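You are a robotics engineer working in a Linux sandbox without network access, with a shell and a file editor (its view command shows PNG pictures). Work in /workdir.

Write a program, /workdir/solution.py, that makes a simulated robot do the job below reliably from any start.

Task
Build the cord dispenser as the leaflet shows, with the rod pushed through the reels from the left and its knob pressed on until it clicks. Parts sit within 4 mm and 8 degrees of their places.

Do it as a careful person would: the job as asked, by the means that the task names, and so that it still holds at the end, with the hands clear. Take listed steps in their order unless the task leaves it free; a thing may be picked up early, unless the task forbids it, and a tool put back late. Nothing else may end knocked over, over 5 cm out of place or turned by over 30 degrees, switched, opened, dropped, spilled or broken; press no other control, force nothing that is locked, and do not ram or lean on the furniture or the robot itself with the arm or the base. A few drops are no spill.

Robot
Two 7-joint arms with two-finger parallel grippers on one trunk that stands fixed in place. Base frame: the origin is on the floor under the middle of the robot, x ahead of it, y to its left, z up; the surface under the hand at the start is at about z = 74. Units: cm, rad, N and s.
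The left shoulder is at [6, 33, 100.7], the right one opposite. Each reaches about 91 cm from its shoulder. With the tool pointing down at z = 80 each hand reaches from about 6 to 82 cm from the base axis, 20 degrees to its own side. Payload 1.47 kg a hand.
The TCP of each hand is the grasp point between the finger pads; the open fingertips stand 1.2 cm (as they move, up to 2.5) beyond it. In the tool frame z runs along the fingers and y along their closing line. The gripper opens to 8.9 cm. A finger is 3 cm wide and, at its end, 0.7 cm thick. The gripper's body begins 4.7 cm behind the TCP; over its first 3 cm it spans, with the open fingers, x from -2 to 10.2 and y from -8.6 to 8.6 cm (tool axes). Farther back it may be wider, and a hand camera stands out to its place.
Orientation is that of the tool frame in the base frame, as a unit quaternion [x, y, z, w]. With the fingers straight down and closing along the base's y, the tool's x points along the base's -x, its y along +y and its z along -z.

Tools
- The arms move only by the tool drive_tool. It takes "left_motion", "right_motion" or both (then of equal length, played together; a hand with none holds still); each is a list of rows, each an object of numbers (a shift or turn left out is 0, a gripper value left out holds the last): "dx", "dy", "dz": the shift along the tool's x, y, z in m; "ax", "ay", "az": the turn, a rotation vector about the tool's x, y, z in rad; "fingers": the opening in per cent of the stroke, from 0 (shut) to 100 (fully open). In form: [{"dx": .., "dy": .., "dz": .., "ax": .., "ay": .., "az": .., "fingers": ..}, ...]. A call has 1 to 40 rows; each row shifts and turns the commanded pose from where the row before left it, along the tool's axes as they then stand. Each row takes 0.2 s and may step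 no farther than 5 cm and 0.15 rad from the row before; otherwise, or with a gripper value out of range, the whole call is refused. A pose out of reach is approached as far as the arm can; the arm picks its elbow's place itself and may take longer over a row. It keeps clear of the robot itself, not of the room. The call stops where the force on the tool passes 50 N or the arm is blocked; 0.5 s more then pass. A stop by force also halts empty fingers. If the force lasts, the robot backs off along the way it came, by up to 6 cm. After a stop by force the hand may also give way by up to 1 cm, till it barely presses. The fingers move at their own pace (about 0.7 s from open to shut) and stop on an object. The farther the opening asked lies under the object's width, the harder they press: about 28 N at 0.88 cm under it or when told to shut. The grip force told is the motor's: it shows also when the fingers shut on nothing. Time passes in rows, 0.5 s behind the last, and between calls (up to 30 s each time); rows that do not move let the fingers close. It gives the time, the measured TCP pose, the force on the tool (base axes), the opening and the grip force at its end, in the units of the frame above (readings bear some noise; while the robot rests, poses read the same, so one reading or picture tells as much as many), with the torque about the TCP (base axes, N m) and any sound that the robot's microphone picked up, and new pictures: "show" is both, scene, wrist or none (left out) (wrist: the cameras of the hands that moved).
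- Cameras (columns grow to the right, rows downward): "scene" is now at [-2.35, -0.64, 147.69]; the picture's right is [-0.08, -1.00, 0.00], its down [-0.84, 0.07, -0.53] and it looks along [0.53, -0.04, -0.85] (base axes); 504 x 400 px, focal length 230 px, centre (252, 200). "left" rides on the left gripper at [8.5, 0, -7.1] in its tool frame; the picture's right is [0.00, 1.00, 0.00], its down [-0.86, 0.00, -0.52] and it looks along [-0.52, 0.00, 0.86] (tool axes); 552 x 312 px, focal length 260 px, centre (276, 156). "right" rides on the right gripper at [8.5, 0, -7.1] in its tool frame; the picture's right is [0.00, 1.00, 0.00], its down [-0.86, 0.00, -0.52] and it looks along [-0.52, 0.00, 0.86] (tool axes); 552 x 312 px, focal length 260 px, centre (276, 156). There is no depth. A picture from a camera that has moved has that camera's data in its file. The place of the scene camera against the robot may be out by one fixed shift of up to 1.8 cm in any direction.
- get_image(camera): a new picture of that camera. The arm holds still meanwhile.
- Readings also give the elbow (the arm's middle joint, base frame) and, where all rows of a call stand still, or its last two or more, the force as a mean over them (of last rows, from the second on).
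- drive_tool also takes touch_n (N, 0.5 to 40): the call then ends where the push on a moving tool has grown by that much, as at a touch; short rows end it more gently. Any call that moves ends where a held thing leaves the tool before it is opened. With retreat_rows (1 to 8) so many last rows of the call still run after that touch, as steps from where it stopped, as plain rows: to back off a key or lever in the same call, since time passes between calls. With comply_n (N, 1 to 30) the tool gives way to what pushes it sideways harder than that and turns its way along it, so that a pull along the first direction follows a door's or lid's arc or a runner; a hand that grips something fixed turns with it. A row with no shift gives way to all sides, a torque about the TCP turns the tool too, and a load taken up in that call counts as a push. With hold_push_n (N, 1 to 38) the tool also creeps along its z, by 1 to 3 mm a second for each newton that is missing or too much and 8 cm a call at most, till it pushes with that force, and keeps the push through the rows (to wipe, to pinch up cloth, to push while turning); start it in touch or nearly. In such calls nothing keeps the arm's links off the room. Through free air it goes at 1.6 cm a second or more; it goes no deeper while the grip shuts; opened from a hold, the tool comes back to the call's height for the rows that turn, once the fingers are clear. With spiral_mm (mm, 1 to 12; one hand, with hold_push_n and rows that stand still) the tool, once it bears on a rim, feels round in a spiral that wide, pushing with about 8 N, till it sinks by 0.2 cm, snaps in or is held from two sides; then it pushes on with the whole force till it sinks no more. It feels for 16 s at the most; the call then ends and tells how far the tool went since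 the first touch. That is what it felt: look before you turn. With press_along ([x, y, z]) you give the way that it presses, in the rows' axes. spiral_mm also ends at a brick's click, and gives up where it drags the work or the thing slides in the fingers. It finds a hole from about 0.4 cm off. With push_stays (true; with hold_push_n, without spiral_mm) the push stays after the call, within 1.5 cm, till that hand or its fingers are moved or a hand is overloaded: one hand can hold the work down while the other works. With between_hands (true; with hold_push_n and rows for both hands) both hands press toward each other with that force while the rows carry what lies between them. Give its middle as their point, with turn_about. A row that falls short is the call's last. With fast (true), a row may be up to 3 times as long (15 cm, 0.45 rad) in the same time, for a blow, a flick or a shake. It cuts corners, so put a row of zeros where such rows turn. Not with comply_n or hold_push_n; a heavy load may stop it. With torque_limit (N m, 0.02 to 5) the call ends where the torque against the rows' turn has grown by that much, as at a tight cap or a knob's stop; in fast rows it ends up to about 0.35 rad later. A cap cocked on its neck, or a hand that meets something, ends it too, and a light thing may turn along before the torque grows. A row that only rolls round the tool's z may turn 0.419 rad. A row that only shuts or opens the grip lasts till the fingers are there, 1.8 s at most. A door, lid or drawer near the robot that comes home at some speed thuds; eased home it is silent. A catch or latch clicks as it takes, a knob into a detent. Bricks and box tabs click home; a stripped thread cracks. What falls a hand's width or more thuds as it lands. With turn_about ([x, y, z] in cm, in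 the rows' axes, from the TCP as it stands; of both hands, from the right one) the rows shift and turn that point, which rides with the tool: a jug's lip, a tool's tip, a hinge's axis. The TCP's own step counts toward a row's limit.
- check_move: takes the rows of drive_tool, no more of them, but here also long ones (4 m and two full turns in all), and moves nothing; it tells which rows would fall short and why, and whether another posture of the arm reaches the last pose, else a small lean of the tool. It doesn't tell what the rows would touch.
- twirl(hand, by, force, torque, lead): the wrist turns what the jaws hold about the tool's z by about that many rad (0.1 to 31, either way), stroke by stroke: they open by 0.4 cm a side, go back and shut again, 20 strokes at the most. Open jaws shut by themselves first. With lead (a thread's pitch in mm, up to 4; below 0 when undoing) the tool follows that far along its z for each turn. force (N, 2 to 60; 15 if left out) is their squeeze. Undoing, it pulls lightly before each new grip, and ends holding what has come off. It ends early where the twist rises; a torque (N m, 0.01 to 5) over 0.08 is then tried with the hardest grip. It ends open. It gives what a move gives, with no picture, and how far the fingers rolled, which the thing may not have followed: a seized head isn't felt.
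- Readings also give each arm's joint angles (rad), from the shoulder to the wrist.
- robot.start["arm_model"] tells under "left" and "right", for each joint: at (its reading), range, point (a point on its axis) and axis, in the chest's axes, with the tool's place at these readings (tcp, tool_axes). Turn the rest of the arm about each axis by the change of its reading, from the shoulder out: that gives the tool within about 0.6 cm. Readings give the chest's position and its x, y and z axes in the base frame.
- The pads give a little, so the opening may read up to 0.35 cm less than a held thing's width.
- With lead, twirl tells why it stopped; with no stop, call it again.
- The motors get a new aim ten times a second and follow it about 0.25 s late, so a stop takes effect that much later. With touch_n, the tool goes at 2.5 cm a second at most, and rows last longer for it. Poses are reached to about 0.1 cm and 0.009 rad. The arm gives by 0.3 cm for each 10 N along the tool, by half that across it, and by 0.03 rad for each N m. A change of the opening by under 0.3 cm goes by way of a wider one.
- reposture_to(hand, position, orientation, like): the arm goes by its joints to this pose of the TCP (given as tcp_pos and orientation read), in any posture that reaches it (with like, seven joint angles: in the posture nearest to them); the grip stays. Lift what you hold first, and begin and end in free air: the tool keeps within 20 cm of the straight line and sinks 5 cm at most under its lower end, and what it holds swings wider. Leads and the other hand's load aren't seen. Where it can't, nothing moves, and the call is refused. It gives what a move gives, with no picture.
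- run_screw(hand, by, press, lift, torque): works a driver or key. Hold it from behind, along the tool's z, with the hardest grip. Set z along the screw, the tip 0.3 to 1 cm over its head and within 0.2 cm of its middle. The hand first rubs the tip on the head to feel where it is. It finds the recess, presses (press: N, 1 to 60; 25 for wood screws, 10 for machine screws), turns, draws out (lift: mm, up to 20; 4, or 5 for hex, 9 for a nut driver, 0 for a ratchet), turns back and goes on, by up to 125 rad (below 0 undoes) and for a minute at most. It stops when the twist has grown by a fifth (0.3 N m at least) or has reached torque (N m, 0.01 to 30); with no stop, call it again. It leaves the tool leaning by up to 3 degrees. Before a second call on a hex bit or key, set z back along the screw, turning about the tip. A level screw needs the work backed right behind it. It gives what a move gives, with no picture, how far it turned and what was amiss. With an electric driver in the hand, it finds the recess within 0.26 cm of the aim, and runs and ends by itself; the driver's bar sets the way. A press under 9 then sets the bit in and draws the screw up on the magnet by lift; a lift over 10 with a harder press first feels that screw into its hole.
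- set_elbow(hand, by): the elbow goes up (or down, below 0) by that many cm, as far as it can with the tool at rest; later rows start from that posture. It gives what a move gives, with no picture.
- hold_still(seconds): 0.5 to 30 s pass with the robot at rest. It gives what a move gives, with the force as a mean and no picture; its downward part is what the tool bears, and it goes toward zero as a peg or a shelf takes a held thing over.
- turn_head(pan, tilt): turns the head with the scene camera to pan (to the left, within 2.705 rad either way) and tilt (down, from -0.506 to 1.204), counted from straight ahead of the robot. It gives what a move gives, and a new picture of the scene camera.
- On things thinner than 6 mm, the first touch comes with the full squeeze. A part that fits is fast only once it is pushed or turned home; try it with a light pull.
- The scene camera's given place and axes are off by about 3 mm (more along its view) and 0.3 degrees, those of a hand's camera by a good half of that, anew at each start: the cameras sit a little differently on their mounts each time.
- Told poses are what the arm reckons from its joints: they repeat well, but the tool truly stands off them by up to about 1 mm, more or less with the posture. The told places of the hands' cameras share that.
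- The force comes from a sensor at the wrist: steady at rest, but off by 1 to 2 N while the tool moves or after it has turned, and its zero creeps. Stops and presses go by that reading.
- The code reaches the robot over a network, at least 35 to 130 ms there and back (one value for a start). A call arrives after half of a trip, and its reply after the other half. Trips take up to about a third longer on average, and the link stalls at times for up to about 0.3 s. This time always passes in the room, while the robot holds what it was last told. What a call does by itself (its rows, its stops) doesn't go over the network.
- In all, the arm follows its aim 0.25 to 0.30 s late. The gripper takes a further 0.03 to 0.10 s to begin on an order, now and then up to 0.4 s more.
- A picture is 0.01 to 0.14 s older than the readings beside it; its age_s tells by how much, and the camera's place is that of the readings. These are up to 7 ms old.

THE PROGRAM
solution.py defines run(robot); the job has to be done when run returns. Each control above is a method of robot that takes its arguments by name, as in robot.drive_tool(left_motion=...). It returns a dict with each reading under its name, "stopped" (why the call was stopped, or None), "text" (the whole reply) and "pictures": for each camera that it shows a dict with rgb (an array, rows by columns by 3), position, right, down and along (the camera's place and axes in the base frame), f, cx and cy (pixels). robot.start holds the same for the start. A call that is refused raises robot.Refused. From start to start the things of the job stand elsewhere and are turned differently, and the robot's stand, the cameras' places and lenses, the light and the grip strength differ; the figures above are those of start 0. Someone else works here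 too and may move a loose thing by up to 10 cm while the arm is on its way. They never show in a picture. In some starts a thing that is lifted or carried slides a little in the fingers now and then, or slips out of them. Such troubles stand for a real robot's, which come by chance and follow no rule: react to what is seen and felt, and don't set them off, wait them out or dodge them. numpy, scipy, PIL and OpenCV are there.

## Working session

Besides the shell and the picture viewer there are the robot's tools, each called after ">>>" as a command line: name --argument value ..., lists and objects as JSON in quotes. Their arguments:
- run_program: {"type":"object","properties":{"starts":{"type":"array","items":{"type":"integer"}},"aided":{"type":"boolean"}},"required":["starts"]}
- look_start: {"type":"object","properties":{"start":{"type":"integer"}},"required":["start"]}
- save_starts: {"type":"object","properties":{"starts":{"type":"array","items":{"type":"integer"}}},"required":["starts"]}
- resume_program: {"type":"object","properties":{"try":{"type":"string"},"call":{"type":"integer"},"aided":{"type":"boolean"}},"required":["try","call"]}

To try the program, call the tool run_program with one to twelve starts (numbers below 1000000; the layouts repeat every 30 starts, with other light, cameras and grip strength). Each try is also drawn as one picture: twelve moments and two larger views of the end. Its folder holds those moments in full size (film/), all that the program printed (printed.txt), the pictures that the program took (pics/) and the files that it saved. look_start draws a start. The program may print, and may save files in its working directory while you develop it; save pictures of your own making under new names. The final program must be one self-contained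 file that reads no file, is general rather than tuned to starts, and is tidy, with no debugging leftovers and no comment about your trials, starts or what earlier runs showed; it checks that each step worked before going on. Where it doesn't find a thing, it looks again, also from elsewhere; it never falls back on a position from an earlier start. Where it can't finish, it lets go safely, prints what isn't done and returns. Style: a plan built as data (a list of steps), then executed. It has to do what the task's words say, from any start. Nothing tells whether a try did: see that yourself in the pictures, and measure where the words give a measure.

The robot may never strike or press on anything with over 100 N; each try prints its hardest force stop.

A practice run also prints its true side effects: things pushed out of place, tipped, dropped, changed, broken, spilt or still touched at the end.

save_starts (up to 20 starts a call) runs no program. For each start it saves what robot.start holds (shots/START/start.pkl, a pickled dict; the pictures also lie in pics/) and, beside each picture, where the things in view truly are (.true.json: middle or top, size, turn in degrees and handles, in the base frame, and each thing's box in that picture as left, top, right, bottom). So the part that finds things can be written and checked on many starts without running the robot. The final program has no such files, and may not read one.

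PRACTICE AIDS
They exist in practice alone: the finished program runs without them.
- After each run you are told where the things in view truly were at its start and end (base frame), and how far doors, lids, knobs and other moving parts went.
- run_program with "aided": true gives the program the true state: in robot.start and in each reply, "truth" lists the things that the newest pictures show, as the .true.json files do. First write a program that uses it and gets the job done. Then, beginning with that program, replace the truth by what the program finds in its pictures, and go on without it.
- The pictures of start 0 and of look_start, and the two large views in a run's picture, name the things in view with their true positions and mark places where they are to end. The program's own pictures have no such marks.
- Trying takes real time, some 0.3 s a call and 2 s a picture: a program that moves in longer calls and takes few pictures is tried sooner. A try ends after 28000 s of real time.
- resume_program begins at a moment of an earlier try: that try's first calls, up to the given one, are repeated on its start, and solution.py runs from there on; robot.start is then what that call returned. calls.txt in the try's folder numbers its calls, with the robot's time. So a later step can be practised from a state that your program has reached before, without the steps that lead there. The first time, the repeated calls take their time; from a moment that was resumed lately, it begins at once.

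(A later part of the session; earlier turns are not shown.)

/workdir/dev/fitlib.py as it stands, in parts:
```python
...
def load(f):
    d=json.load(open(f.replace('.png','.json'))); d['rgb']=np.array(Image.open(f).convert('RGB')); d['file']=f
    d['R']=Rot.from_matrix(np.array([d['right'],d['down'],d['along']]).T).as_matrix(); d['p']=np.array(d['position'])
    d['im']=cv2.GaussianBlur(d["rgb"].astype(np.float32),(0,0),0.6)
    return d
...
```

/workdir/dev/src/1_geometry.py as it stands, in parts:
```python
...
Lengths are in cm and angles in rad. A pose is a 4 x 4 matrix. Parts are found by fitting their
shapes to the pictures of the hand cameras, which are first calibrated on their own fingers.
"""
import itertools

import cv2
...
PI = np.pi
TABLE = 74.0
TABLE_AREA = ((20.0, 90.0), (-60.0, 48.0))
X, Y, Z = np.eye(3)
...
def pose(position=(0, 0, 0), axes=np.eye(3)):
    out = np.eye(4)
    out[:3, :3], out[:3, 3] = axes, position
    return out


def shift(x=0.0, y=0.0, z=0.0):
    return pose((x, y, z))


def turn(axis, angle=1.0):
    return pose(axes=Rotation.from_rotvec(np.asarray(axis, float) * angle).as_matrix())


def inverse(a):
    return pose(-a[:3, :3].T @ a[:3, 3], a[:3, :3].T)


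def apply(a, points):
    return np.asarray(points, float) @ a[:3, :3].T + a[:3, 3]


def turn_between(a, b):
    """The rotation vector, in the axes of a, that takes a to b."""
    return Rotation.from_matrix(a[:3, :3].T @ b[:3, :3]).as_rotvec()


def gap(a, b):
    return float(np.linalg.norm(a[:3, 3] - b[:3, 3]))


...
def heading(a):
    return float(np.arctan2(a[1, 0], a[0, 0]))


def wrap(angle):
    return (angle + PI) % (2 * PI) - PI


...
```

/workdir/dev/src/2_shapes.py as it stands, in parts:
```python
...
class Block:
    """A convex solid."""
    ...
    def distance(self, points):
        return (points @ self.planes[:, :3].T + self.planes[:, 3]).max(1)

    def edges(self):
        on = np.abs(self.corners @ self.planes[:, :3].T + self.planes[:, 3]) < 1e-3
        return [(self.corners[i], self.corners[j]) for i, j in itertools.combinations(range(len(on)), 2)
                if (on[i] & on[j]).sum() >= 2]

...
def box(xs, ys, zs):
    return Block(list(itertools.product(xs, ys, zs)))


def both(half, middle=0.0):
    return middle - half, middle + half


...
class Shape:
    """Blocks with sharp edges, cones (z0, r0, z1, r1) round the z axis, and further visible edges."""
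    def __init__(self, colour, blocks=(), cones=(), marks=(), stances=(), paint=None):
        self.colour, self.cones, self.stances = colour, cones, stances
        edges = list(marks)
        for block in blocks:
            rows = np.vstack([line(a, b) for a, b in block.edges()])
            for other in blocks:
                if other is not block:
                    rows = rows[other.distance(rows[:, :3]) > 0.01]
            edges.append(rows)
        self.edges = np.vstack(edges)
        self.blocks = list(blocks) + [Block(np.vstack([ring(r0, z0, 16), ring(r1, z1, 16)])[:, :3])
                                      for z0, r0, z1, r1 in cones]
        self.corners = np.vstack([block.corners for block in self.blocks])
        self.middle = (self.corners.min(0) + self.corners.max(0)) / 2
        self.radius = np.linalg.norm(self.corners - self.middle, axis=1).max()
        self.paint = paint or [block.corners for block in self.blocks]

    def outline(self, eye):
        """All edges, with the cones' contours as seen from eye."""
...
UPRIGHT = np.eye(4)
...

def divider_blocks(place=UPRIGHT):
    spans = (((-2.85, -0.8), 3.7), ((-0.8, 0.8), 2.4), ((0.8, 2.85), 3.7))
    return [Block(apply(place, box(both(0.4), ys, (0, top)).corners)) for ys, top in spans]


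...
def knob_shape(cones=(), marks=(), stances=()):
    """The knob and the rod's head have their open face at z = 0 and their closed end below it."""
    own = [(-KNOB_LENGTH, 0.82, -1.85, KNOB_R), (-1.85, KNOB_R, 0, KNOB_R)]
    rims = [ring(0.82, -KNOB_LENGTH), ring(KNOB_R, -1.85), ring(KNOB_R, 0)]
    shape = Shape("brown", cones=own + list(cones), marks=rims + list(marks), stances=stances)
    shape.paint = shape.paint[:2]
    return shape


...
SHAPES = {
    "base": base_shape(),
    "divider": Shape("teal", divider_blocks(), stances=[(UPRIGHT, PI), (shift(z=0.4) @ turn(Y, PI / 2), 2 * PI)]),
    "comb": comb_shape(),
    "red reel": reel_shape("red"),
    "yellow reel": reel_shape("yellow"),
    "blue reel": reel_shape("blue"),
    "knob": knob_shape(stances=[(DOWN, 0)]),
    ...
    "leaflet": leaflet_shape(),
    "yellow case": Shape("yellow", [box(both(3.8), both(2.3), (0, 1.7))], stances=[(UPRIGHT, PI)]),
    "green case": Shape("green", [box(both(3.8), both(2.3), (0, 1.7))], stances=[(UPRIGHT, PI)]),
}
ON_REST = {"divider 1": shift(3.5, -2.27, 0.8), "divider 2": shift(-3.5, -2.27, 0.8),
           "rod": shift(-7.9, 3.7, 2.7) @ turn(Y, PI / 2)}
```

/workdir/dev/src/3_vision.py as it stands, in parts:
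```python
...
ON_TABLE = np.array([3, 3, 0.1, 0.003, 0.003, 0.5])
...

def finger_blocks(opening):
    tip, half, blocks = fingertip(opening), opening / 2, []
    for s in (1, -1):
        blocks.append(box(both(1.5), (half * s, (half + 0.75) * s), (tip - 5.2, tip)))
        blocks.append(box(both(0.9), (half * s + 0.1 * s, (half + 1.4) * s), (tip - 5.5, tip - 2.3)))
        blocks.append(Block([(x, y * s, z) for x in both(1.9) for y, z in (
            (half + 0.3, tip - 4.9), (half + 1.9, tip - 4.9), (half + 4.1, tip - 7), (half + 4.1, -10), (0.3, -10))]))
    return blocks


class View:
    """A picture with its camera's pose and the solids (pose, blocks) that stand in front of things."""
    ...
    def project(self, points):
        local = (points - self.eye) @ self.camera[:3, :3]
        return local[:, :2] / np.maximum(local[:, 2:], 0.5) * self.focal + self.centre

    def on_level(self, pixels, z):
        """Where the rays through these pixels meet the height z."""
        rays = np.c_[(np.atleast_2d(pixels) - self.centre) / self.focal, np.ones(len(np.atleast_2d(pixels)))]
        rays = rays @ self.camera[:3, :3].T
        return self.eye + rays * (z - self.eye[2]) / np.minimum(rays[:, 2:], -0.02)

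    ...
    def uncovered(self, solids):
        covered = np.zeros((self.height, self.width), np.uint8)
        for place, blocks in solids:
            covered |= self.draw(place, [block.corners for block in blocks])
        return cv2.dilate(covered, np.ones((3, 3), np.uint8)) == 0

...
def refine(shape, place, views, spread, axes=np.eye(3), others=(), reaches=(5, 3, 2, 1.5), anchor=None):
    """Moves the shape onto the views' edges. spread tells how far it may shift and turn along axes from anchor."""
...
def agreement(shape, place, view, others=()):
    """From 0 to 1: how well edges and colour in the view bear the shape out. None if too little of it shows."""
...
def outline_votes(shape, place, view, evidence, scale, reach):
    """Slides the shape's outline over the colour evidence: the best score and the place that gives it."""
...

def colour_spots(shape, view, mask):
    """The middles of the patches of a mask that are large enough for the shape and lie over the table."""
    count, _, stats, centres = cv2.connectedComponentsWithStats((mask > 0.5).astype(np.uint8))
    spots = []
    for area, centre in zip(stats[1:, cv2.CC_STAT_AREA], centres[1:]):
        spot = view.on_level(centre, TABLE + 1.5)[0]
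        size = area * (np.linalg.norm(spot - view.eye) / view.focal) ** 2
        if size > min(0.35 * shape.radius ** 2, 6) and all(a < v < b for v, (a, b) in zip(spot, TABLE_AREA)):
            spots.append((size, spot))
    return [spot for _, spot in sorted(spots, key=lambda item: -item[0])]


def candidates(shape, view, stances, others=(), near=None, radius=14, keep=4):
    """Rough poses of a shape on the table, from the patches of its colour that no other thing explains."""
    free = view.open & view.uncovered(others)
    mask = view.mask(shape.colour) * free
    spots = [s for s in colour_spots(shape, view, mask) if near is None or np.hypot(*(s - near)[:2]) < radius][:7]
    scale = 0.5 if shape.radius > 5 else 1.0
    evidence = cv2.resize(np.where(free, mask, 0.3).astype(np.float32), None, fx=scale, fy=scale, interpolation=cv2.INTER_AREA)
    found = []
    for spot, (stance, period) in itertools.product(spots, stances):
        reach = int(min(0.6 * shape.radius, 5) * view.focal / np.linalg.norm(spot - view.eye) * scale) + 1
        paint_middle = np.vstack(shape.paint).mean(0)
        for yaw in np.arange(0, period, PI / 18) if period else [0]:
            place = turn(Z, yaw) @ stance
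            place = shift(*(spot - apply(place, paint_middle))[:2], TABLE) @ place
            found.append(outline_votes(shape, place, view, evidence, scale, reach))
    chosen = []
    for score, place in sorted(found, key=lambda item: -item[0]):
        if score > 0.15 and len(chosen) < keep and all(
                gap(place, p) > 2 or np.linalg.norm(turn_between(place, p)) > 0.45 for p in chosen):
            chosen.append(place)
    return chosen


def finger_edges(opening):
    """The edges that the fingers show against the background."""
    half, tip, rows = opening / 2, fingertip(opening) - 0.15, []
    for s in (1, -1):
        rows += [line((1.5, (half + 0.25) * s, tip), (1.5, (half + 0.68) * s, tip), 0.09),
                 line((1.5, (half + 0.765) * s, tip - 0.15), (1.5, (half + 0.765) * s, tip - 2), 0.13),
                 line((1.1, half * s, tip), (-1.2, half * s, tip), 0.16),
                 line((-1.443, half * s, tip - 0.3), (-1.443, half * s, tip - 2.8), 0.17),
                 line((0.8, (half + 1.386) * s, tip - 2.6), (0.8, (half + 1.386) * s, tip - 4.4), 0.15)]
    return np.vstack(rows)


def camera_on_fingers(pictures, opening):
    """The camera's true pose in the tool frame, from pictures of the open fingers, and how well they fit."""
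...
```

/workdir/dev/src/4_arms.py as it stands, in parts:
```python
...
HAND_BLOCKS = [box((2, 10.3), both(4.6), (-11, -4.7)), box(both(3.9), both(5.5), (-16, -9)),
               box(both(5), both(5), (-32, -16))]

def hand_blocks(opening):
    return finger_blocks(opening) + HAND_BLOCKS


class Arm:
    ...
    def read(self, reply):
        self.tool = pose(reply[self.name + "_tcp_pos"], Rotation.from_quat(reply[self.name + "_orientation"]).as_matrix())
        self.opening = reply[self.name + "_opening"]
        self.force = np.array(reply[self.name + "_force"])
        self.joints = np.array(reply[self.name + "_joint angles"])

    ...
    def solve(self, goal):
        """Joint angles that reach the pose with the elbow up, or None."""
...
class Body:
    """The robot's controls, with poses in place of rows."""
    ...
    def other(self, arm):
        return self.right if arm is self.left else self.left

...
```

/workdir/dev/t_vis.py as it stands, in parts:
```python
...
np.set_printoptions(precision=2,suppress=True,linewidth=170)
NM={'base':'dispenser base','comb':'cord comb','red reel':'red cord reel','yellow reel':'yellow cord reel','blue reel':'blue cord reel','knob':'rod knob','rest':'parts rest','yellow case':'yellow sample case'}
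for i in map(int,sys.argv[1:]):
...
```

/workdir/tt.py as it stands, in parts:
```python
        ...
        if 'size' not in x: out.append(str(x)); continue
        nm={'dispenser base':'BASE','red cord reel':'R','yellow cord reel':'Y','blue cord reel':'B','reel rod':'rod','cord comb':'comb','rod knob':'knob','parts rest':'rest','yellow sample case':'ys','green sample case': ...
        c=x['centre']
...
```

View /tmp/m.png

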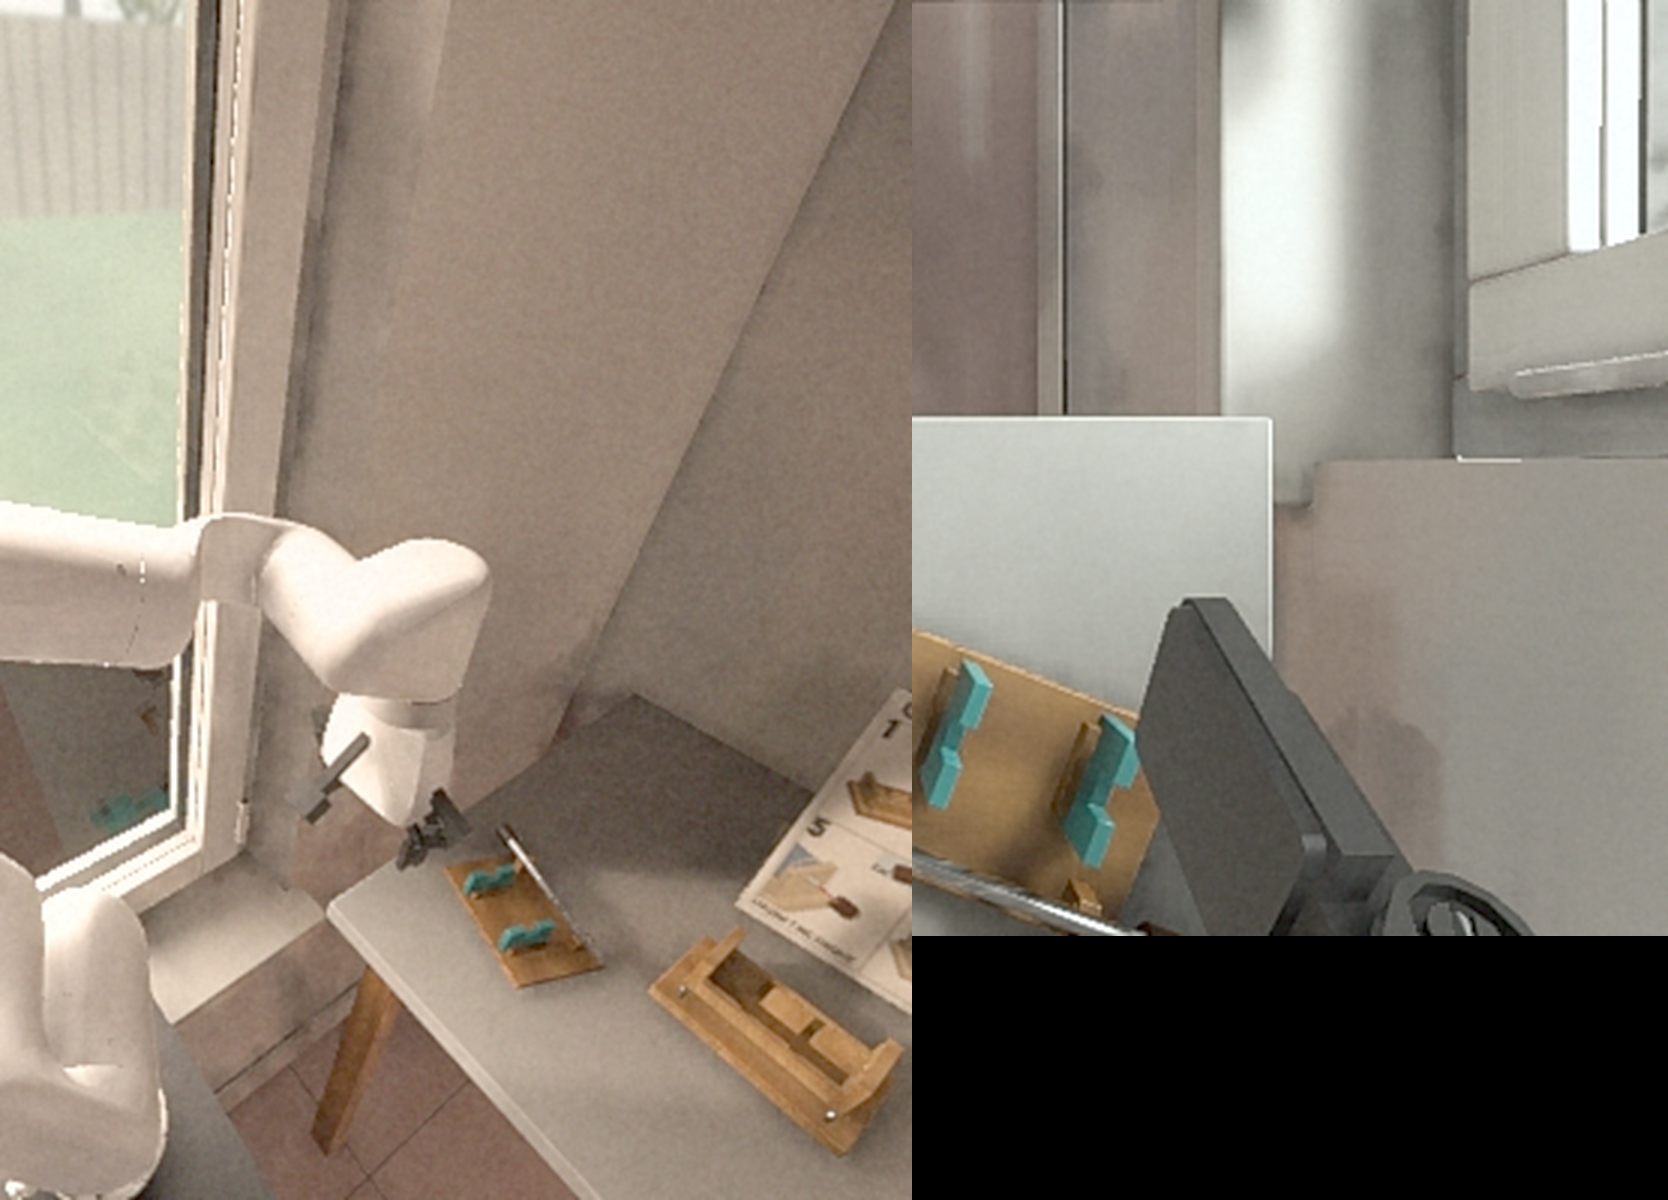

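```bash
cd /workdir && cat > /tmp/w2.py <<'EOF'
import json,numpy as np
def ray(f,u,v):
    j=json.load(open(f)); R=np.array([j['right'],j['down'],j['along']]); return np.array(j['position']),np.array([(u-j['cx'])/j['f'],(v-j['cy'])/j['f'],1])@R
d='runs/008_start8/pics/'
e2,r2=ray(d+'001_left.json',300+(1500-912)/3,460/3)
for (u,v) in ((440,60),(290,888),(420,200)):
    e1,r1=ray(d+'008_scene.json',200+u/3,v/3)
    t=np.linalg.solve(np.c_[r1[:2],-r2[:2]],(e2-e1)[:2]); print(e1+t[0]*r1)
for u in (1037,1062):
    e,r=ray(d+'001_left.json',300+(u-912)/3,100); print('skirting',e+r*(0-e[2])/r[2],e+r*(8-e[2])/r[2])
e,r=ray(d+'001_left.json',300+(1273-912)/3,418/3); print('table corner',e+r*(74-e[2])/r[2])
EOF
python /tmp/w2.py; python - <<'EOF'
import json,glob,numpy as np
for i in range(30):
    T={}
    for f in glob.glob(f'/workdir/shots/{i}/pics/*.true.json'):
        for t in json.load(open(f))['things']: T[t['name']]=t
    r=T['reel rod']; a=np.radians(r['yaw']); head=np.array(r['centre'][:2])+7.8*np.array([-np.sin(a),np.cos(a)])
    ys=T.get('yellow sample case',{}).get('centre',[np.nan,np.nan])
    print(i,'head',head.round(1),'yaw',r['yaw'],'table edge',ys[1]+80,'front',ys[0]-21,'gap',round(ys[1]+80-head[1],1))
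EOF
```

```text
[ 41.99037715  46.76058062 155.27974358]
[41.9929589  46.35415893 63.41552845]
[ 41.99358121  46.2561955  147.34708384]
skirting [18.72840834 44.41344406  0.        ] [20.41314912 42.43762193  8.        ]
skirting [18.73432116 47.97427932  0.        ] [20.41863717 45.74265006  8.        ]
table corner [39.96734922 37.40866001 74.        ]
0 head [48.4 30.5] yaw -3.0 table edge 37.5 front 24.0 gap 7.0
1 head [53.  29.6] yaw -39.0 table edge 37.5 front 29.0 gap 7.9
2 head [52.9 30.8] yaw -27.0 table edge 42.5 front 34.0 gap 11.7
3 head [44.8 29.2] yaw 2.0 table edge 42.5 front 24.0 gap 13.3
4 head [48.5 31.3] yaw -17.0 table edge 37.5 front 19.0 gap 6.2
5 head [52.9 27.5] yaw -31.0 table edge 37.5 front 24.0 gap 10.0
6 head [49.5 40.1] yaw -31.0 table edge 47.5 front 19.0 gap 7.4
7 head [56.2 33.8] yaw 17.0 table edge 37.5 front 29.0 gap 3.7
8 head [64.3 31.2] yaw -21.0 table edge 37.5 front 39.0 gap 6.3
9 head [60.4 35.3] yaw 15.0 table edge 37.5 front 29.0 gap 2.2
10 head [32.8 34.9] yaw 28.0 table edge 37.5 front 19.0 gap 2.6
11 head [54.6 33.3] yaw -1.0 table edge 37.5 front 29.0 gap 4.2
12 head [41.8 29.1] yaw -1.0 table edge 37.5 front 19.0 gap 8.4
13 head [46.  33.7] yaw 5.0 table edge 37.5 front 29.0 gap 3.8
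14 head [53.9 35.5] yaw -2.0 table edge 37.5 front 19.0 gap 2.0
15 head [63.1 35.6] yaw 6.0 table edge 37.5 front 29.0 gap 1.9
16 head [44.2 35.9] yaw 14.0 table edge 37.5 front 19.0 gap 1.6
17 head [41.8 37.3] yaw 10.0 table edge 42.5 front 24.0 gap 5.2
18 head [37.9 38.8] yaw 21.0 table edge 42.5 front 24.0 gap 3.7
19 head [55.3 26.2] yaw -31.0 table edge 37.5 front 19.0 gap 11.3
20 head [45.3 44.7] yaw 3.0 table edge 47.5 front 24.0 gap 2.8
21 head [61.8 32.9] yaw -16.0 table edge nan front nan gap nan
22 head [55.  32.2] yaw 2.0 table edge 37.5 front 24.0 gap 5.3
23 head [50.2 33.9] yaw 5.0 table edge nan front nan gap nan
24 head [57.2 42.8] yaw 28.0 table edge 47.5 front 29.0 gap 4.7
25 head [52.3 35.3] yaw 20.0 table edge 37.5 front 29.0 gap 2.2
26 head [45.7 28.4] yaw -23.0 table edge 37.5 front 19.0 gap 9.1
27 head [46.2 39.4] yaw -7.0 table edge 42.5 front 19.0 gap 3.1
28 head [34.1 33.8] yaw 10.0 table edge 37.5 front 19.0 gap 3.7
29 head [40.5 31.4] yaw -10.0 table edge 37.5 front 19.0 gap 6.1
```

```bash
cd /workdir
python - <<'EOF'
p='/workdir/dev/src/3_vision.py'; s=open(p).read()
old=s[s.index("def colour_spots"):s.index("def finger_edges")]
new='''def colour_spots(shape, view, mask):
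    """The middles of a mask's patches over the table, those nearest to the shape's size first."""
    count, _, stats, centres = cv2.connectedComponentsWithStats((mask > 0.5).astype(np.uint8))
    spots = []
    for area, centre in zip(stats[1:, cv2.CC_STAT_AREA], centres[1:]):
        spot = view.on_level(centre, TABLE + 1.5)[0]
        share = area * (np.linalg.norm(spot - view.eye) / view.focal) ** 2 / shape.painted
        if 0.12 < share < 12 and all(a < v < b for v, (a, b) in zip(spot, TABLE_AREA)):
            spots.append((abs(np.log(share)), spot))
    return [spot for _, spot in sorted(spots, key=lambda item: item[0])]


def candidates(shape, view, stances, others=(), keep=4):
    """Rough poses of a shape on the table, from the patches of its colour that no other thing explains."""
    free = view.open & view.uncovered(others)
    mask = view.mask(shape.colour) * free
    scale = 0.5 if shape.radius > 5 else 1.0
    evidence = cv2.resize(np.where(free, mask, 0.3).astype(np.float32), None, fx=scale, fy=scale,
                          interpolation=cv2.INTER_AREA)
    found, paint_middle = [], np.vstack(shape.paint).mean(0)
    for spot, (stance, period) in itertools.product(colour_spots(shape, view, mask)[:5], stances):
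        reach = int(min(0.6 * shape.radius, 5) * view.focal / np.linalg.norm(spot - view.eye) * scale) + 1
        for yaw in np.arange(0, period, PI / 18) if period else [0]:
            place = turn(Z, yaw) @ stance
            place = shift(*(spot - apply(place, paint_middle))[:2], TABLE) @ place
            found.append(outline_votes(shape, place, view, evidence, scale, reach))
    return distinct([place for score, place in sorted(found, key=lambda item: -item[0]) if score > 0.15], keep)


def distinct(places, keep):
    chosen = []
    for place in places:
        if len(chosen) < keep and all(gap(place, p) > 2 or np.linalg.norm(turn_between(place, p)) > 0.45 for p in chosen):
            chosen.append(place)
    return chosen


def leaflet_candidates(shape, view, keep=4):
    """Rough poses of the leaflet, which faces the robot, from the pattern of its coloured drawings."""
    evidence = cv2.resize(view.mask(shape.colour) * view.open, None, fx=0.5, fy=0.5, interpolation=cv2.INTER_AREA)
    found = [outline_votes(shape, shift(x, y, TABLE) @ turn(Z, yaw - PI / 2), view, evidence, 0.5, 7)
             for x in range(58, 100, 7) for y in range(-21, 28, 7) for yaw in np.arange(-0.36, 0.37, 0.12)]
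    return distinct([place for _, place in sorted(found, key=lambda item: -item[0])], keep)


'''
s=s.replace(old,new); open(p,'w').write(s)
p='/workdir/dev/src/2_shapes.py'; s=open(p).read()
s=s.replace('''        self.paint = paint or [block.corners for block in self.blocks]
''','''        self.paint = paint or [block.corners for block in self.blocks]
        self.painted = ConvexHull(np.vstack(self.paint)).area / 4
''')
s=s.replace('''    shape = Shape("brown", cones=own + list(cones), marks=rims + list(marks), stances=stances)
    shape.paint = shape.paint[:2]
    return shape
''','''    return Shape("brown", cones=own + list(cones), marks=rims + list(marks), stances=stances,
                 paint=[np.vstack(rims)[:, :3]])
''')
s=s.replace('''    "divider": Shape("teal", divider_blocks(), stances=[(UPRIGHT, PI), (shift(z=0.4) @ turn(Y, PI / 2), 2 * PI)]),
''','''    "first divider": divider_shape(),
    "second divider": divider_shape(),
''')
s=s.replace('''def divider_blocks(place=UPRIGHT):
    spans = (((-2.85, -0.8), 3.7), ((-0.8, 0.8), 2.4), ((0.8, 2.85), 3.7))
    return [Block(apply(place, box(both(0.4), ys, (0, top)).corners)) for ys, top in spans]
''','''def divider_shape():
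    spans = (((-2.85, -0.8), 3.7), ((-0.8, 0.8), 2.4), ((0.8, 2.85), 3.7))
    return Shape("teal", [box(both(0.4), ys, (0, top)) for ys, top in spans],
                 stances=[(UPRIGHT, PI), (shift(z=0.4) @ turn(Y, PI / 2), 2 * PI)])
''')
s=s.replace('"divider 1"','"first divider"').replace('"divider 2"','"second divider"')
open(p,'w').write(s)
EOF
cat > dev/src/5_world.py <<'EOF'


# ---------------------------------------------------------------- what stands where

SURE, PLAUSIBLE = 0.58, 0.42
WALL_GAP = 8.0


def separation(first, second):
    """A lower bound of the distance between two lists of solids (pose, blocks); below 0 where they overlap."""
    least = 5.0
    for (place_a, blocks_a), (place_b, blocks_b) in itertools.product(first, second):
        b_in_a, a_in_b = inverse(place_a) @ place_b, inverse(place_b) @ place_a
        middles = apply(b_in_a, [b.middle for b in blocks_b])
        radii = np.array([b.radius for b in blocks_b])
        for a in blocks_a:
            for k in np.flatnonzero(a.distance(middles) - radii < least):
                least = min(least, max(a.outside(apply(b_in_a, blocks_b[k].corners)),
                                       blocks_b[k].outside(apply(a_in_b, a.corners))))
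    return least


class World:
    """Each known thing with its holder (None for the table, another thing's name or an arm) and its pose there."""

    def __init__(self, body):
        self.body, self.things = body, {}
        self.wall = -np.inf

    def holder(self, name):
        return self.things[name][0] if name in self.things else "unknown"

    def place(self, name):
        holder, local = self.things[name]
        return local if holder is None else (holder.tool if isinstance(holder, Arm) else self.place(holder)) @ local

    def put(self, name, place, holder=None):
        anchor = UPRIGHT if holder is None else holder.tool if isinstance(holder, Arm) else self.place(holder)
        self.things[name] = (holder, inverse(anchor) @ place)

    def load(self, holder):
        """What a thing or an arm carries, with the poses there."""
        return {name: local for name, (carrier, local) in self.things.items() if carrier == holder}

    def known(self, name):
        holder = self.holder(name)
        return holder is None or isinstance(holder, Arm) or (holder != "unknown" and self.known(holder))

    def solids(self, without=()):
        return [(self.place(name), SHAPES[name].blocks) for name in self.things
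                if self.known(name) and name not in without and self.holder(name) not in without]

    def hands(self):
        return [(arm.tool, hand_blocks(arm.opening)) for arm in self.body.arms]

    def view(self, arm, picture):
        return View(picture, arm.tool @ arm.mount, self.hands())

    def head_view(self, picture):
        axes = Rotation.from_matrix(np.column_stack([picture[key] for key in ("right", "down", "along")]))
        return View(picture, pose(picture["position"], axes.as_matrix()), self.hands())

    def room(self, solids, without=()):
        """How far these solids stay from the table, the wall and all other things."""
        corners = np.vstack([apply(place, block.corners) for place, blocks in solids for block in blocks])
        return min(corners[:, 2].min() - TABLE, self.wall - corners[:, 1].max(), separation(solids, self.solids(without)))

    def fit(self, name, guess, views, spread=ON_TABLE, axes=np.eye(3), reaches=(5, 3, 2, 1.5)):
        """Fits a thing to the views from a guess: its score, None where it is out of sight, and its pose."""
        shape, load = SHAPES[name], self.load(name)
        near = [(p, blocks) for p, blocks in self.solids([name]) if gap(p, guess) < 30]
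        carried = [(guess @ local, SHAPES[part].blocks) for part, local in load.items()]
        place = refine(shape, guess, views, spread, axes, near + carried, reaches)
        group = [(shape, place)] + [(SHAPES[part], place @ local) for part, local in load.items()]
        scores = []
        for view in views:
            each = [agreement(s, p, view, near + [(q, t.blocks) for t, q in group if q is not p]) for s, p in group]
            if each[0] is not None:
                scores.append(np.mean([each[0]] * 2 + [score for score in each[1:] if score is not None]))
        return max(scores, default=None), place

    def search(self, name, views, fallen=False):
        """The best pose of a thing anywhere on the table in these views, with its score."""
        shape, others = SHAPES[name], self.solids([name])
        stances = shape.stances if fallen else shape.stances[:1]
        best = (0.0, None)
        for view in views:
            guesses = leaflet_candidates(shape, view) if name == "leaflet" else candidates(shape, view, stances, others)
            for guess in guesses:
                score, place = self.fit(name, guess, [view])
                if (score or 0) > best[0]:
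                    best = (score, place)
        return best
EOF
python - <<'EOF'
p='/workdir/dev/src/2_shapes.py'; s=open(p).read()
s=s.replace('''    def edges(self):
''','''    def outside(self, points):
        """How far all the points lie beyond one face."""
        return (points @ self.planes[:, :3].T + self.planes[:, 3]).min(0).max()

    def edges(self):
''')
open(p,'w').write(s)
p='/workdir/dev/src/4_arms.py'; s=open(p).read()
s=s.replace('''def hand_blocks(opening):
    return finger_blocks(opening) + HAND_BLOCKS
''','''@functools.cache
def hand_blocks(opening):
    return finger_blocks(opening) + HAND_BLOCKS
''')
open(p,'w').write(s)
p='/workdir/dev/src/1_geometry.py'; s=open(p).read()
s=s.replace("import itertools\n","import functools\nimport itertools\n").replace("TABLE_AREA = ((20.0, 90.0), (-60.0, 48.0))","TABLE_AREA = ((15.0, 95.0), (-60.0, 52.0))")
open(p,'w').write(s)
EOF
cat > dev/t_sur.py <<'EOF'
import sys,json,pickle,time,glob,types
exec(''.join(open(f).read() for f in sorted(glob.glob('/workdir/dev/src/[1-5]*.py'))))
np.set_printoptions(precision=2,suppress=True,linewidth=170)
NM={'leaflet':'leaflet','base':'dispenser base','red reel':'red cord reel','yellow reel':'yellow cord reel','blue reel':'blue cord reel','yellow case':'yellow sample case','green case':'green sample case','comb':'cord comb','rest':'parts rest','knob':'rod knob'}
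for d in sys.argv[1:]:
    log=pickle.load(open(d+'/log.pkl','rb')); t0=time.time()
    T={}
    for r in log:
        for t in r.get('truth',[]): T[t['name']]=t
    b=Body(types.SimpleNamespace(start=log[0])); w=World(b)
    for a,k in ((b.left,1),(b.right,2)):
        a.mount,q=camera_on_fingers([log[0]['pictures'][a.name],log[k]['pictures'][a.name]],a.opening)
    V=[]; H=[]
    for k,r in enumerate(log):
        for a in b.arms: a.read(r)
        for a in b.arms:
            if a.name in r.get('pictures',{}) and k<3: V.append(w.view(a,r['pictures'][a.name]))
        if 'scene' in r.get('pictures',{}): H.append(w.head_view(r['pictures']['scene']))
    for n,l in ON_REST.items(): w.things[n]=('rest',l)
    print(d)
    for n,tn in NM.items():
        t1=time.time(); out=f'  {n:12s}'; best=(0,None)
        for v in (V+H[:2] if n=='leaflet' else V):
            s,p=w.search(n,[v])
            if p is None: out+=' |      --        '; continue
            e=np.hypot(*(p[:2,3]-T[tn]['centre'][:2])) if tn in T else -1
            ea=np.degrees(wrap(heading(p)-np.radians(T[tn]['yaw']))) if tn in T and 'reel' not in n and n!='knob' else 0
            out+=f' | {s:.2f} {e:5.2f} {ea:4.0f}'
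            if s>best[0]: best=(s,p)
        if best[1] is not None: w.put(n,best[1])
        print(out,f'{time.time()-t1:.1f}s')
EOF
export OMP_NUM_THREADS=1 OPENBLAS_NUM_THREADS=1; python dev/t_sur.py runs/008_start{3,8,16,20,22,27}
```

```text
Traceback (most recent call last):
  File "/workdir/dev/t_sur.py", line 2, in <module>
    exec(''.join(open(f).read() for f in sorted(glob.glob('/workdir/dev/src/[1-5]*.py'))))
    ~~~~^^^^^^^^^^^^^^^^^^^^^^^^^^^^^^^^^^^^^^^^^^^^^^^^^^^^^^^^^^^^^^^^^^^^^^^^^^^^^^^^^^
  File "<string>", line 260, in <module>
  File "<string>", line 242, in leaflet_shape
  File "<string>", line 163, in __init__
  File "scipy/spatial/_qhull.pyx", line 2492, in scipy.spatial._qhull.ConvexHull.__init__
  File "scipy/spatial/_qhull.pyx", line 356, in scipy.spatial._qhull._Qhull.__init__
scipy.spatial._qhull.QhullError: QH6154 Qhull precision error: Initial simplex is flat (facet 1 is coplanar with the interior point)

While executing:  | qhull i Qt
Options selected for Qhull 2020.2.r 2020/08/31:
  run-id 1295259531  incidence  Qtriangulate  _pre-merge  _zero-centrum
  _max-width 38  Error-roundoff 2.8e-14  _one-merge 2e-13  _near-inside 9.8e-13
  Visible-distance 5.6e-14  U-max-coplanar 5.6e-14  Width-outside 1.1e-13
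  _wide-facet 3.4e-13  _maxoutside 2.2e-13

The input to qhull appears to be less than 3 dimensional, or a
computation has overflowed.

Qhull could not construct a clearly convex simplex from points:
- p6(v4):  -2.5 -0.44    16
- p5(v3):  -7.5     2    20
- p30(v2):    20  -7.4   3.8
- p0(v1):   -19 -0.94    15

The center point is coplanar with a facet, or a vertex is coplanar
with a neighboring facet.  The maximum round off error for
computing distances is 2.8e-14.  The center point, facets and distances
to the center point are as follows:

center point   -2.375   -1.674    13.71

facet p5 p30 p0 distance= 8.9e-16
facet p6 p30 p0 distance= -1.8e-15
facet p6 p5 p0 distance= -3.6e-15
facet p6 p5 p30 distance= -5.3e-15

These points either have a maximum or minimum x-coordinate, or
they maximize the determinant for k coordinates.  Trial points
are first selected from points that maximize a coordinate.

The min and max coordinates for each dimension are:
  0:       -19      19.5  difference= 38.5
  1:    -7.359     2.045  difference= 9.404
  2:     3.803      20.2  difference= 16.39

If the input should be full dimensional, you have several options that
may determine an initial simplex:
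  - use 'QJ'  to joggle the input and make it full dimensional
  - use 'QbB' to scale the points to the unit cube
  - use 'QR0' to randomly rotate the input for different maximum points
  - use 'Qs'  to search all points for the initial simplex
  - use 'En'  to specify a maximum roundoff error less than 2.8e-14.
  - trace execution with 'T3' to see the determinant for each point.

If the input is lower dimensional:
  - use 'QJ' to joggle the input and make it full dimensional
  - use 'Qbk:0Bk:0' to delete coordinate k from the input.  You should
    pick the coordinate with the least range.  The hull will have the
    correct topology.
  - determine the flat containing the points, rotate the points
    into a coordinate plane, and delete the other coordinates.
  - add one or more points to make the input full dimensional.
```

```bash
cd /workdir && ls -la dev dev/src && grep -n "painted" dev/src/*.py && sed -i 's/ConvexHull(np.vstack(self.paint)).area \/ 4/ConvexHull(np.vstack(self.paint), qhull_options="QJ").area \/ 4/' dev/src/2_shapes.py && export OMP_NUM_THREADS=1 OPENBLAS_NUM_THREADS=1 && python dev/t_sur.py runs/008_start{3,8,16,20,22,27} 2>&1 | tail -90
```

```text
dev:
total 60
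drwxr-xr-x 3 agent agent 4096 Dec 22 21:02 .
drwxr-xr-x 7 agent agent 4096 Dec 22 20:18 ..
-rw-r--r-- 1 agent agent 4066 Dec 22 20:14 base.py
-rwxr-xr-x 1 agent agent  185 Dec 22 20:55 build.sh
-rw-r--r-- 1 agent agent 2043 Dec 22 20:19 fit_base.py
-rw-r--r-- 1 agent agent 1420 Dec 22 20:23 fit_fing.py
-rw-r--r-- 1 agent agent 4693 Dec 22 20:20 fit_rest.py
-rw-r--r-- 1 agent agent 5908 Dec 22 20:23 fitlib.py
-rw-r--r-- 1 agent agent  501 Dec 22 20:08 mont.py
drwxr-xr-x 2 agent agent 4096 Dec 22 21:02 src
-rw-r--r-- 1 agent agent 1781 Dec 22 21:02 t_sur.py
-rw-r--r-- 1 agent agent 1578 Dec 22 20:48 t_vis.py
-rw-r--r-- 1 agent agent 1049 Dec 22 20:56 x_survey.py

dev/src:
total 56
drwxr-xr-x 2 agent agent  4096 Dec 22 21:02 .
drwxr-xr-x 3 agent agent  4096 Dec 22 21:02 ..
-rw-r--r-- 1 agent agent  2073 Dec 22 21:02 1_geometry.py
-rw-r--r-- 1 agent agent  8604 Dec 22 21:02 2_shapes.py
-rw-r--r-- 1 agent agent 14384 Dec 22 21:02 3_vision.py
-rw-r--r-- 1 agent agent  6149 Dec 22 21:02 4_arms.py
-rw-r--r-- 1 agent agent  4590 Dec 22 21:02 5_world.py
dev/src/2_shapes.py:77:        self.painted = ConvexHull(np.vstack(self.paint)).area / 4
dev/src/3_vision.py:204:        share = area * (np.linalg.norm(spot - view.eye) / view.focal) ** 2 / shape.painted
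runs/008_start3
  leaflet      |      --         |      --         |      --         |      --         | 0.36  1.10    0 | 0.33  1.28   -0 1.6s
  base         |      --         |      --         |      --         |      --         0.0s
  red reel     |      --         |      --         |      --         |      --         0.0s
  yellow reel  |      --         |      --         |      --         |      --         0.0s
  blue reel    |      --         |      --         |      --         |      --         0.0s
  yellow case  |      --         |      --         |      --         |      --         0.0s
  green case   |      --         |      --         |      --         |      --         0.0s
  comb         |      --         |      --         |      --         |      --         0.0s
  rest         |      --         |      --         |      --         |      --         0.0s
  knob         |      --         |      --         |      --         |      --         0.0s
runs/008_start8
  leaflet      |      --         |      --         |      --         |      --         | 0.35 -1.00    0 | 0.53 -1.00    0 1.6s
  base         |      --         |      --         |      --         |      --         0.0s
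  red reel     |      --         |      --         |      --         |      --         0.0s
  yellow reel  |      --         |      --         |      --         |      --         0.0s
  blue reel    |      --         |      --         |      --         |      --         0.0s
  yellow case  |      --         |      --         |      --         |      --         0.0s
  green case   |      --         |      --         |      --         |      --         0.0s
  comb         |      --         |      --         |      --         |      --         0.0s
  rest         |      --         |      --         |      --         |      --         0.0s
  knob         |      --         |      --         |      --         |      --         0.0s
runs/008_start16
  leaflet      |      --         |      --         |      --         |      --         | 0.54  1.58   -0 | 0.46  1.52    0 1.5s
  base         |      --         |      --         |      --         |      --         0.0s
  red reel     |      --         |      --         |      --         |      --         0.0s
  yellow reel  |      --         |      --         |      --         |      --         0.0s
  blue reel    |      --         |      --         |      --         |      --         0.0s
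  yellow case  |      --         |      --         |      --         |      --         0.0s
  green case   |      --         |      --         |      --         |      --         0.0s
  comb         |      --         |      --         |      --         |      --         0.0s
  rest         |      --         |      --         |      --         |      --         0.0s
  knob         |      --         |      --         |      --         |      --         0.0s
runs/008_start20
  leaflet      |      --         |      --         |      --         |      --         | 0.15 28.68   15 | 0.18 22.57  -16 1.6s
  base         |      --         |      --         |      --         |      --         0.0s
  red reel     |      --         |      --         |      --         |      --         0.0s
  yellow reel  |      --         |      --         |      --         |      --         0.0s
  blue reel    |      --         |      --         |      --         |      --         0.0s
  yellow case  |      --         |      --         |      --         |      --         0.0s
  green case   |      --         |      --         |      --         |      --         0.0s
  comb         |      --         |      --         |      --         |      --         0.0s
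  rest         |      --         |      --         |      --         |      --         0.0s
  knob         |      --         |      --         |      --         |      --         0.0s
runs/008_start22
  leaflet      |      --         |      --         |      --         |      --         | 0.32 19.15   -9 | 0.28 19.47   -9 1.6s
  base         |      --         |      --         |      --         |      --         0.0s
  red reel     |      --         |      --         |      --         |      --         0.0s
  yellow reel  |      --         |      --         |      --         |      --         0.0s
  blue reel    |      --         |      --         |      --         |      --         0.0s
  yellow case  |      --         |      --         |      --         |      --         0.0s
  green case   |      --         |      --         |      --         |      --         0.0s
  comb         |      --         |      --         |      --         |      --         0.0s
  rest         |      --         |      --         |      --         |      --         0.0s
  knob         |      --         |      --         |      --         |      --         0.0s
runs/008_start27
  leaflet      |      --         |      --         |      --         |      --         | 0.23 10.94   -4 | 0.24 14.81    1 1.6s
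  base         |      --         |      --         |      --         |      --         0.0s
  red reel     |      --         |      --         |      --         |      --         0.0s
  yellow reel  |      --         |      --         |      --         |      --         0.0s
  blue reel    |      --         |      --         |      --         |      --         0.0s
  yellow case  |      --         |      --         |      --         |      --         0.0s
  green case   |      --         |      --         |      --         |      --         0.0s
  comb         |      --         |      --         |      --         |      --         0.0s
  rest         |      --         |      --         |      --         |      --         0.0s
  knob         |      --         |      --         |      --         |      --         0.0s
```

```bash
cd /workdir && python - <<'EOF'
p='/workdir/dev/src/5_world.py'; s=open(p).read()
s=s.replace('''        return View(picture, arm.tool @ arm.mount, self.hands())
''','''        other = self.body.other(arm)
        screens = [(arm.tool, finger_blocks(arm.opening)), (other.tool, hand_blocks(other.opening))]
        return View(picture, arm.tool @ arm.mount, screens)
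''')
open(p,'w').write(s)
p='/workdir/dev/src/3_vision.py'; s=open(p).read()
s=s.replace("def finger_blocks(opening):","@functools.cache\ndef finger_blocks(opening):")
open(p,'w').write(s)
EOF
export OMP_NUM_THREADS=1 OPENBLAS_NUM_THREADS=1 && python dev/t_sur.py runs/008_start{3,8,16,20,22,27} 2>&1 | tail -90
```

```text
runs/008_start3
  leaflet      | 0.56  0.49   -1 | 0.55  1.08    0 | 0.20 30.70   18 | 0.12 18.95  -25 | 0.36  1.10    0 | 0.33  1.28   -0 1.5s
  base         | 0.82  0.06    1 | 0.76  0.17    0 | 0.77  0.16    1 | 0.72  0.12    0 0.9s
  red reel     |      --         | 0.88  0.08    0 |      --         | 0.52  0.22    0 0.1s
  yellow reel  | 0.14  3.60    0 | 0.89  0.13    0 | 0.85  0.17    0 | 0.91  0.06    0 0.1s
  blue reel    |      --         | 0.96  0.08    0 | 0.82  0.20    0 | 0.91  0.03    0 0.1s
  yellow case  |      --         | 0.75  0.23 -180 |      --         | 0.77  2.50   -0 0.1s
  green case   |      --         | 0.47  0.14    1 |      --         |      --         0.1s
  comb         | 0.28  6.78   92 |      --         | 0.63  0.12  179 | 0.17  3.70 -154 0.3s
  rest         | 0.45  0.43   -3 | 0.13 84.66 -155 | 0.77  0.10   -0 | 0.23 73.50 -177 0.7s
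  knob         |      --         | 0.84  0.18    0 | 0.90  0.16    0 | 0.76  0.07    0 0.1s
runs/008_start8
  leaflet      | 0.11 -1.00    0 | 0.25 -1.00    0 | 0.21 -1.00    0 | 0.09 -1.00    0 | 0.35 -1.00    0 | 0.53 -1.00    0 1.5s
  base         | 0.81  0.15    0 | 0.79  0.22    0 | 0.31 24.02  161 | 0.23 61.42  178 0.8s
  red reel     |      --         | 0.89  0.02    0 |      --         | 0.89  0.08    0 0.0s
  yellow reel  | 0.65  0.13    0 | 0.79  0.01    0 |      --         |      --         0.1s
  blue reel    | 0.82  0.26    0 | 0.84  0.07    0 |      --         |      --         0.1s
  yellow case  |      --         | 0.83  0.14  180 |      --         |      --         0.1s
  green case   |      --         | 0.64  0.17  178 |      --         |      --         0.1s
  comb         | 0.90  0.06 -180 | 0.66  0.04 -180 | 0.91  0.09 -180 | 0.73  0.10 -180 0.4s
  rest         | 0.68  0.08   -0 | 0.19 81.57 -151 | 0.67  0.26   -0 | 0.34 81.51 -164 0.6s
  knob         | 0.91  0.05    0 | 0.85  0.04    0 | 0.87  0.11    0 | 0.84  0.04    0 0.1s
runs/008_start16
  leaflet      | 0.37  1.10    3 | 0.42  0.86   -2 |      --         | 0.31  7.61  -21 | 0.54  1.58   -0 | 0.46  1.52    0 1.5s
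  base         | 0.81  0.05   -0 | 0.76  0.12   -0 | 0.83  0.04   -0 | 0.80  0.07   -1 0.8s
  red reel     | 0.17  3.03    0 | 0.93  0.05    0 |      --         | 0.99  0.09    0 0.1s
  yellow reel  | 0.84  0.17    0 | 0.83  0.07    0 | 0.83  0.23    0 | 0.89  0.11    0 0.1s
  blue reel    |      --         | 0.95  0.04    0 |      --         | 0.90  0.07    0 0.1s
  yellow case  |      --         | 0.72  0.11 -180 |      --         | 0.75  0.14    0 0.1s
  green case   |      --         | 0.75  0.12    0 |      --         | 0.72  0.24  180 0.1s
  comb         | 0.24 32.17   58 | 0.16  3.57  174 | 0.87  0.13 -180 | 0.87  0.10  180 0.4s
  rest         | 0.50  0.32   -3 | 0.33 81.88   76 | 0.69  0.22    1 | 0.31 84.12  169 0.6s
  knob         | 0.88  0.10    0 | 0.84  0.06    0 |      --         | 0.70  0.10    0 0.1s
runs/008_start20
  leaflet      | 0.35 23.53   -1 | 0.52  0.25   -2 | 0.14 26.63  -22 | 0.50 28.37  -11 | 0.15 28.68   15 | 0.18 22.57  -16 1.5s
  base         | 0.81  0.12   -0 | 0.77  0.19    0 | 0.81  0.06    0 | 0.53  1.78   -1 0.9s
  red reel     |      --         | 0.97  0.07    0 | 0.83  0.05    0 | 0.90  0.08    0 0.1s
  yellow reel  | 0.89  0.08    0 | 0.88  0.09    0 | 0.90  0.04    0 | 0.88  0.14    0 0.2s
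  blue reel    |      --         | 0.46  0.45    0 | 0.82  0.06    0 | 0.84  0.08    0 0.1s
  yellow case  |      --         | 0.67  0.13 -180 |      --         | 0.63  0.21 -180 0.2s
  green case   |      --         | 0.51  0.11    4 |      --         |      --         0.1s
  comb         | 0.93  0.02  180 | 0.46  2.43  180 | 0.81  0.02  180 | 0.41  4.21  173 0.4s
  rest         | 0.78  0.01   -0 | 0.14 94.97   41 | 0.79  0.09    0 | 0.11 90.93   85 0.6s
  knob         |      --         | 0.77  0.10    0 | 0.89  0.05    0 | 0.71  0.16    0 0.2s
runs/008_start22
  leaflet      | 0.71  0.74   -0 | 0.22 20.42   22 | 0.10 15.88   -8 | 0.20 16.17    8 | 0.32 19.15   -9 | 0.28 19.47   -9 1.7s
  base         | 0.80  0.15    0 | 0.80  0.05    0 | 0.79  0.15    0 | 0.80  0.04    0 1.0s
  red reel     |      --         | 0.93  0.16    0 |      --         | 0.90  0.13    0 0.1s
  yellow reel  | 0.82  0.30    0 | 0.85  0.25    0 | 0.09  1.83    0 | 0.23 31.76    0 0.2s
  blue reel    | 0.75  0.15    0 | 0.80  0.15    0 | 0.84  0.18    0 | 0.82  0.11    0 0.1s
  yellow case  |      --         | 0.69  0.23  180 |      --         | 0.65  0.24 -179 0.1s
  green case   |      --         | 0.52  0.19    4 |      --         | 0.36  0.59    4 0.1s
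  comb         | 0.34  2.44  178 | 0.24 14.78 -126 | 0.75  0.07 -180 |      --         0.4s
  rest         | 0.76  0.08   -0 | 0.33  1.72    4 | 0.75  0.09   -0 | 0.29 81.36  177 0.8s
  knob         |      --         | 0.93  0.23    0 | 0.36 61.94    0 | 0.89  0.24    0 0.1s
runs/008_start27
  leaflet      | 0.75  0.68    0 | 0.70  0.83    0 | 0.09  9.24   26 | 0.27  8.18   -7 | 0.23 10.94   -4 | 0.24 14.81    1 1.7s
  base         | 0.71  0.10    0 | 0.78  0.08    0 | 0.75  0.06    0 | 0.80  0.12    0 1.0s
  red reel     |      --         |      --         |      --         | 0.88  0.02    0 0.0s
  yellow reel  | 0.86  0.07    0 | 0.92  0.09    0 | 0.87  0.09    0 | 0.93  0.02    0 0.1s
  blue reel    | 0.78  0.04    0 | 0.90  0.05    0 | 0.84  0.08    0 | 0.96  0.05    0 0.1s
  yellow case  |      --         | 0.64  0.05    1 |      --         | 0.64  0.12 -180 0.1s
  green case   |      --         | 0.50  0.11    2 |      --         | 0.57  2.49    4 0.2s
  comb         | 0.17 23.75   94 |      --         | 0.71  0.08   -0 | 0.85  0.02   -0 0.4s
  rest         | 0.74  0.03   -0 |      --         | 0.74  0.09   -0 | 0.08 89.53  128 0.6s
  knob         |      --         | 0.91  0.02    0 |      --         | 0.70  0.08    0 0.1s
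```

```bash
cd /workdir && cat > /tmp/l.py <<'EOF'
import sys,json,pickle,time,glob,types
exec(''.join(open(f).read() for f in sorted(glob.glob('/workdir/dev/src/[1-5]*.py'))))
rows=[]
for i in (8,20,22,27,16):
    log=pickle.load(open(f'/workdir/runs/008_start{i}/log.pkl','rb'))
    T={t['name']:t for r in log for t in r.get('truth',[])}
    b=Body(types.SimpleNamespace(start=log[0])); w=World(b)
    V=[w.view(a,log[0]['pictures'][a.name]) for a in b.arms]
    ims=[]
    for v in V:
        im=v.rgb.copy()
        if 'leaflet' in T:
            p=shift(*T['leaflet']['centre'][:2],74)@turn(Z,np.radians(T['leaflet']['yaw']))
            for c in SHAPES['leaflet'].paint: cv2.polylines(im,[cv2.convexHull(v.project(apply(p,c)).astype('i4'))],True,(255,0,255))
        ims.append(im[::-1,::-1])
    ims.append(cv2.cvtColor((V[0].mask('print')*V[0].open*255).astype('u1'),cv2.COLOR_GRAY2RGB)[::-1,::-1])
    rows.append(np.hstack(ims)[::-1,::-1])
cv2.imwrite('/tmp/m.png',np.vstack(rows)[...,::-1])
EOF
python /tmp/l.py
```

```text
(no output)
```

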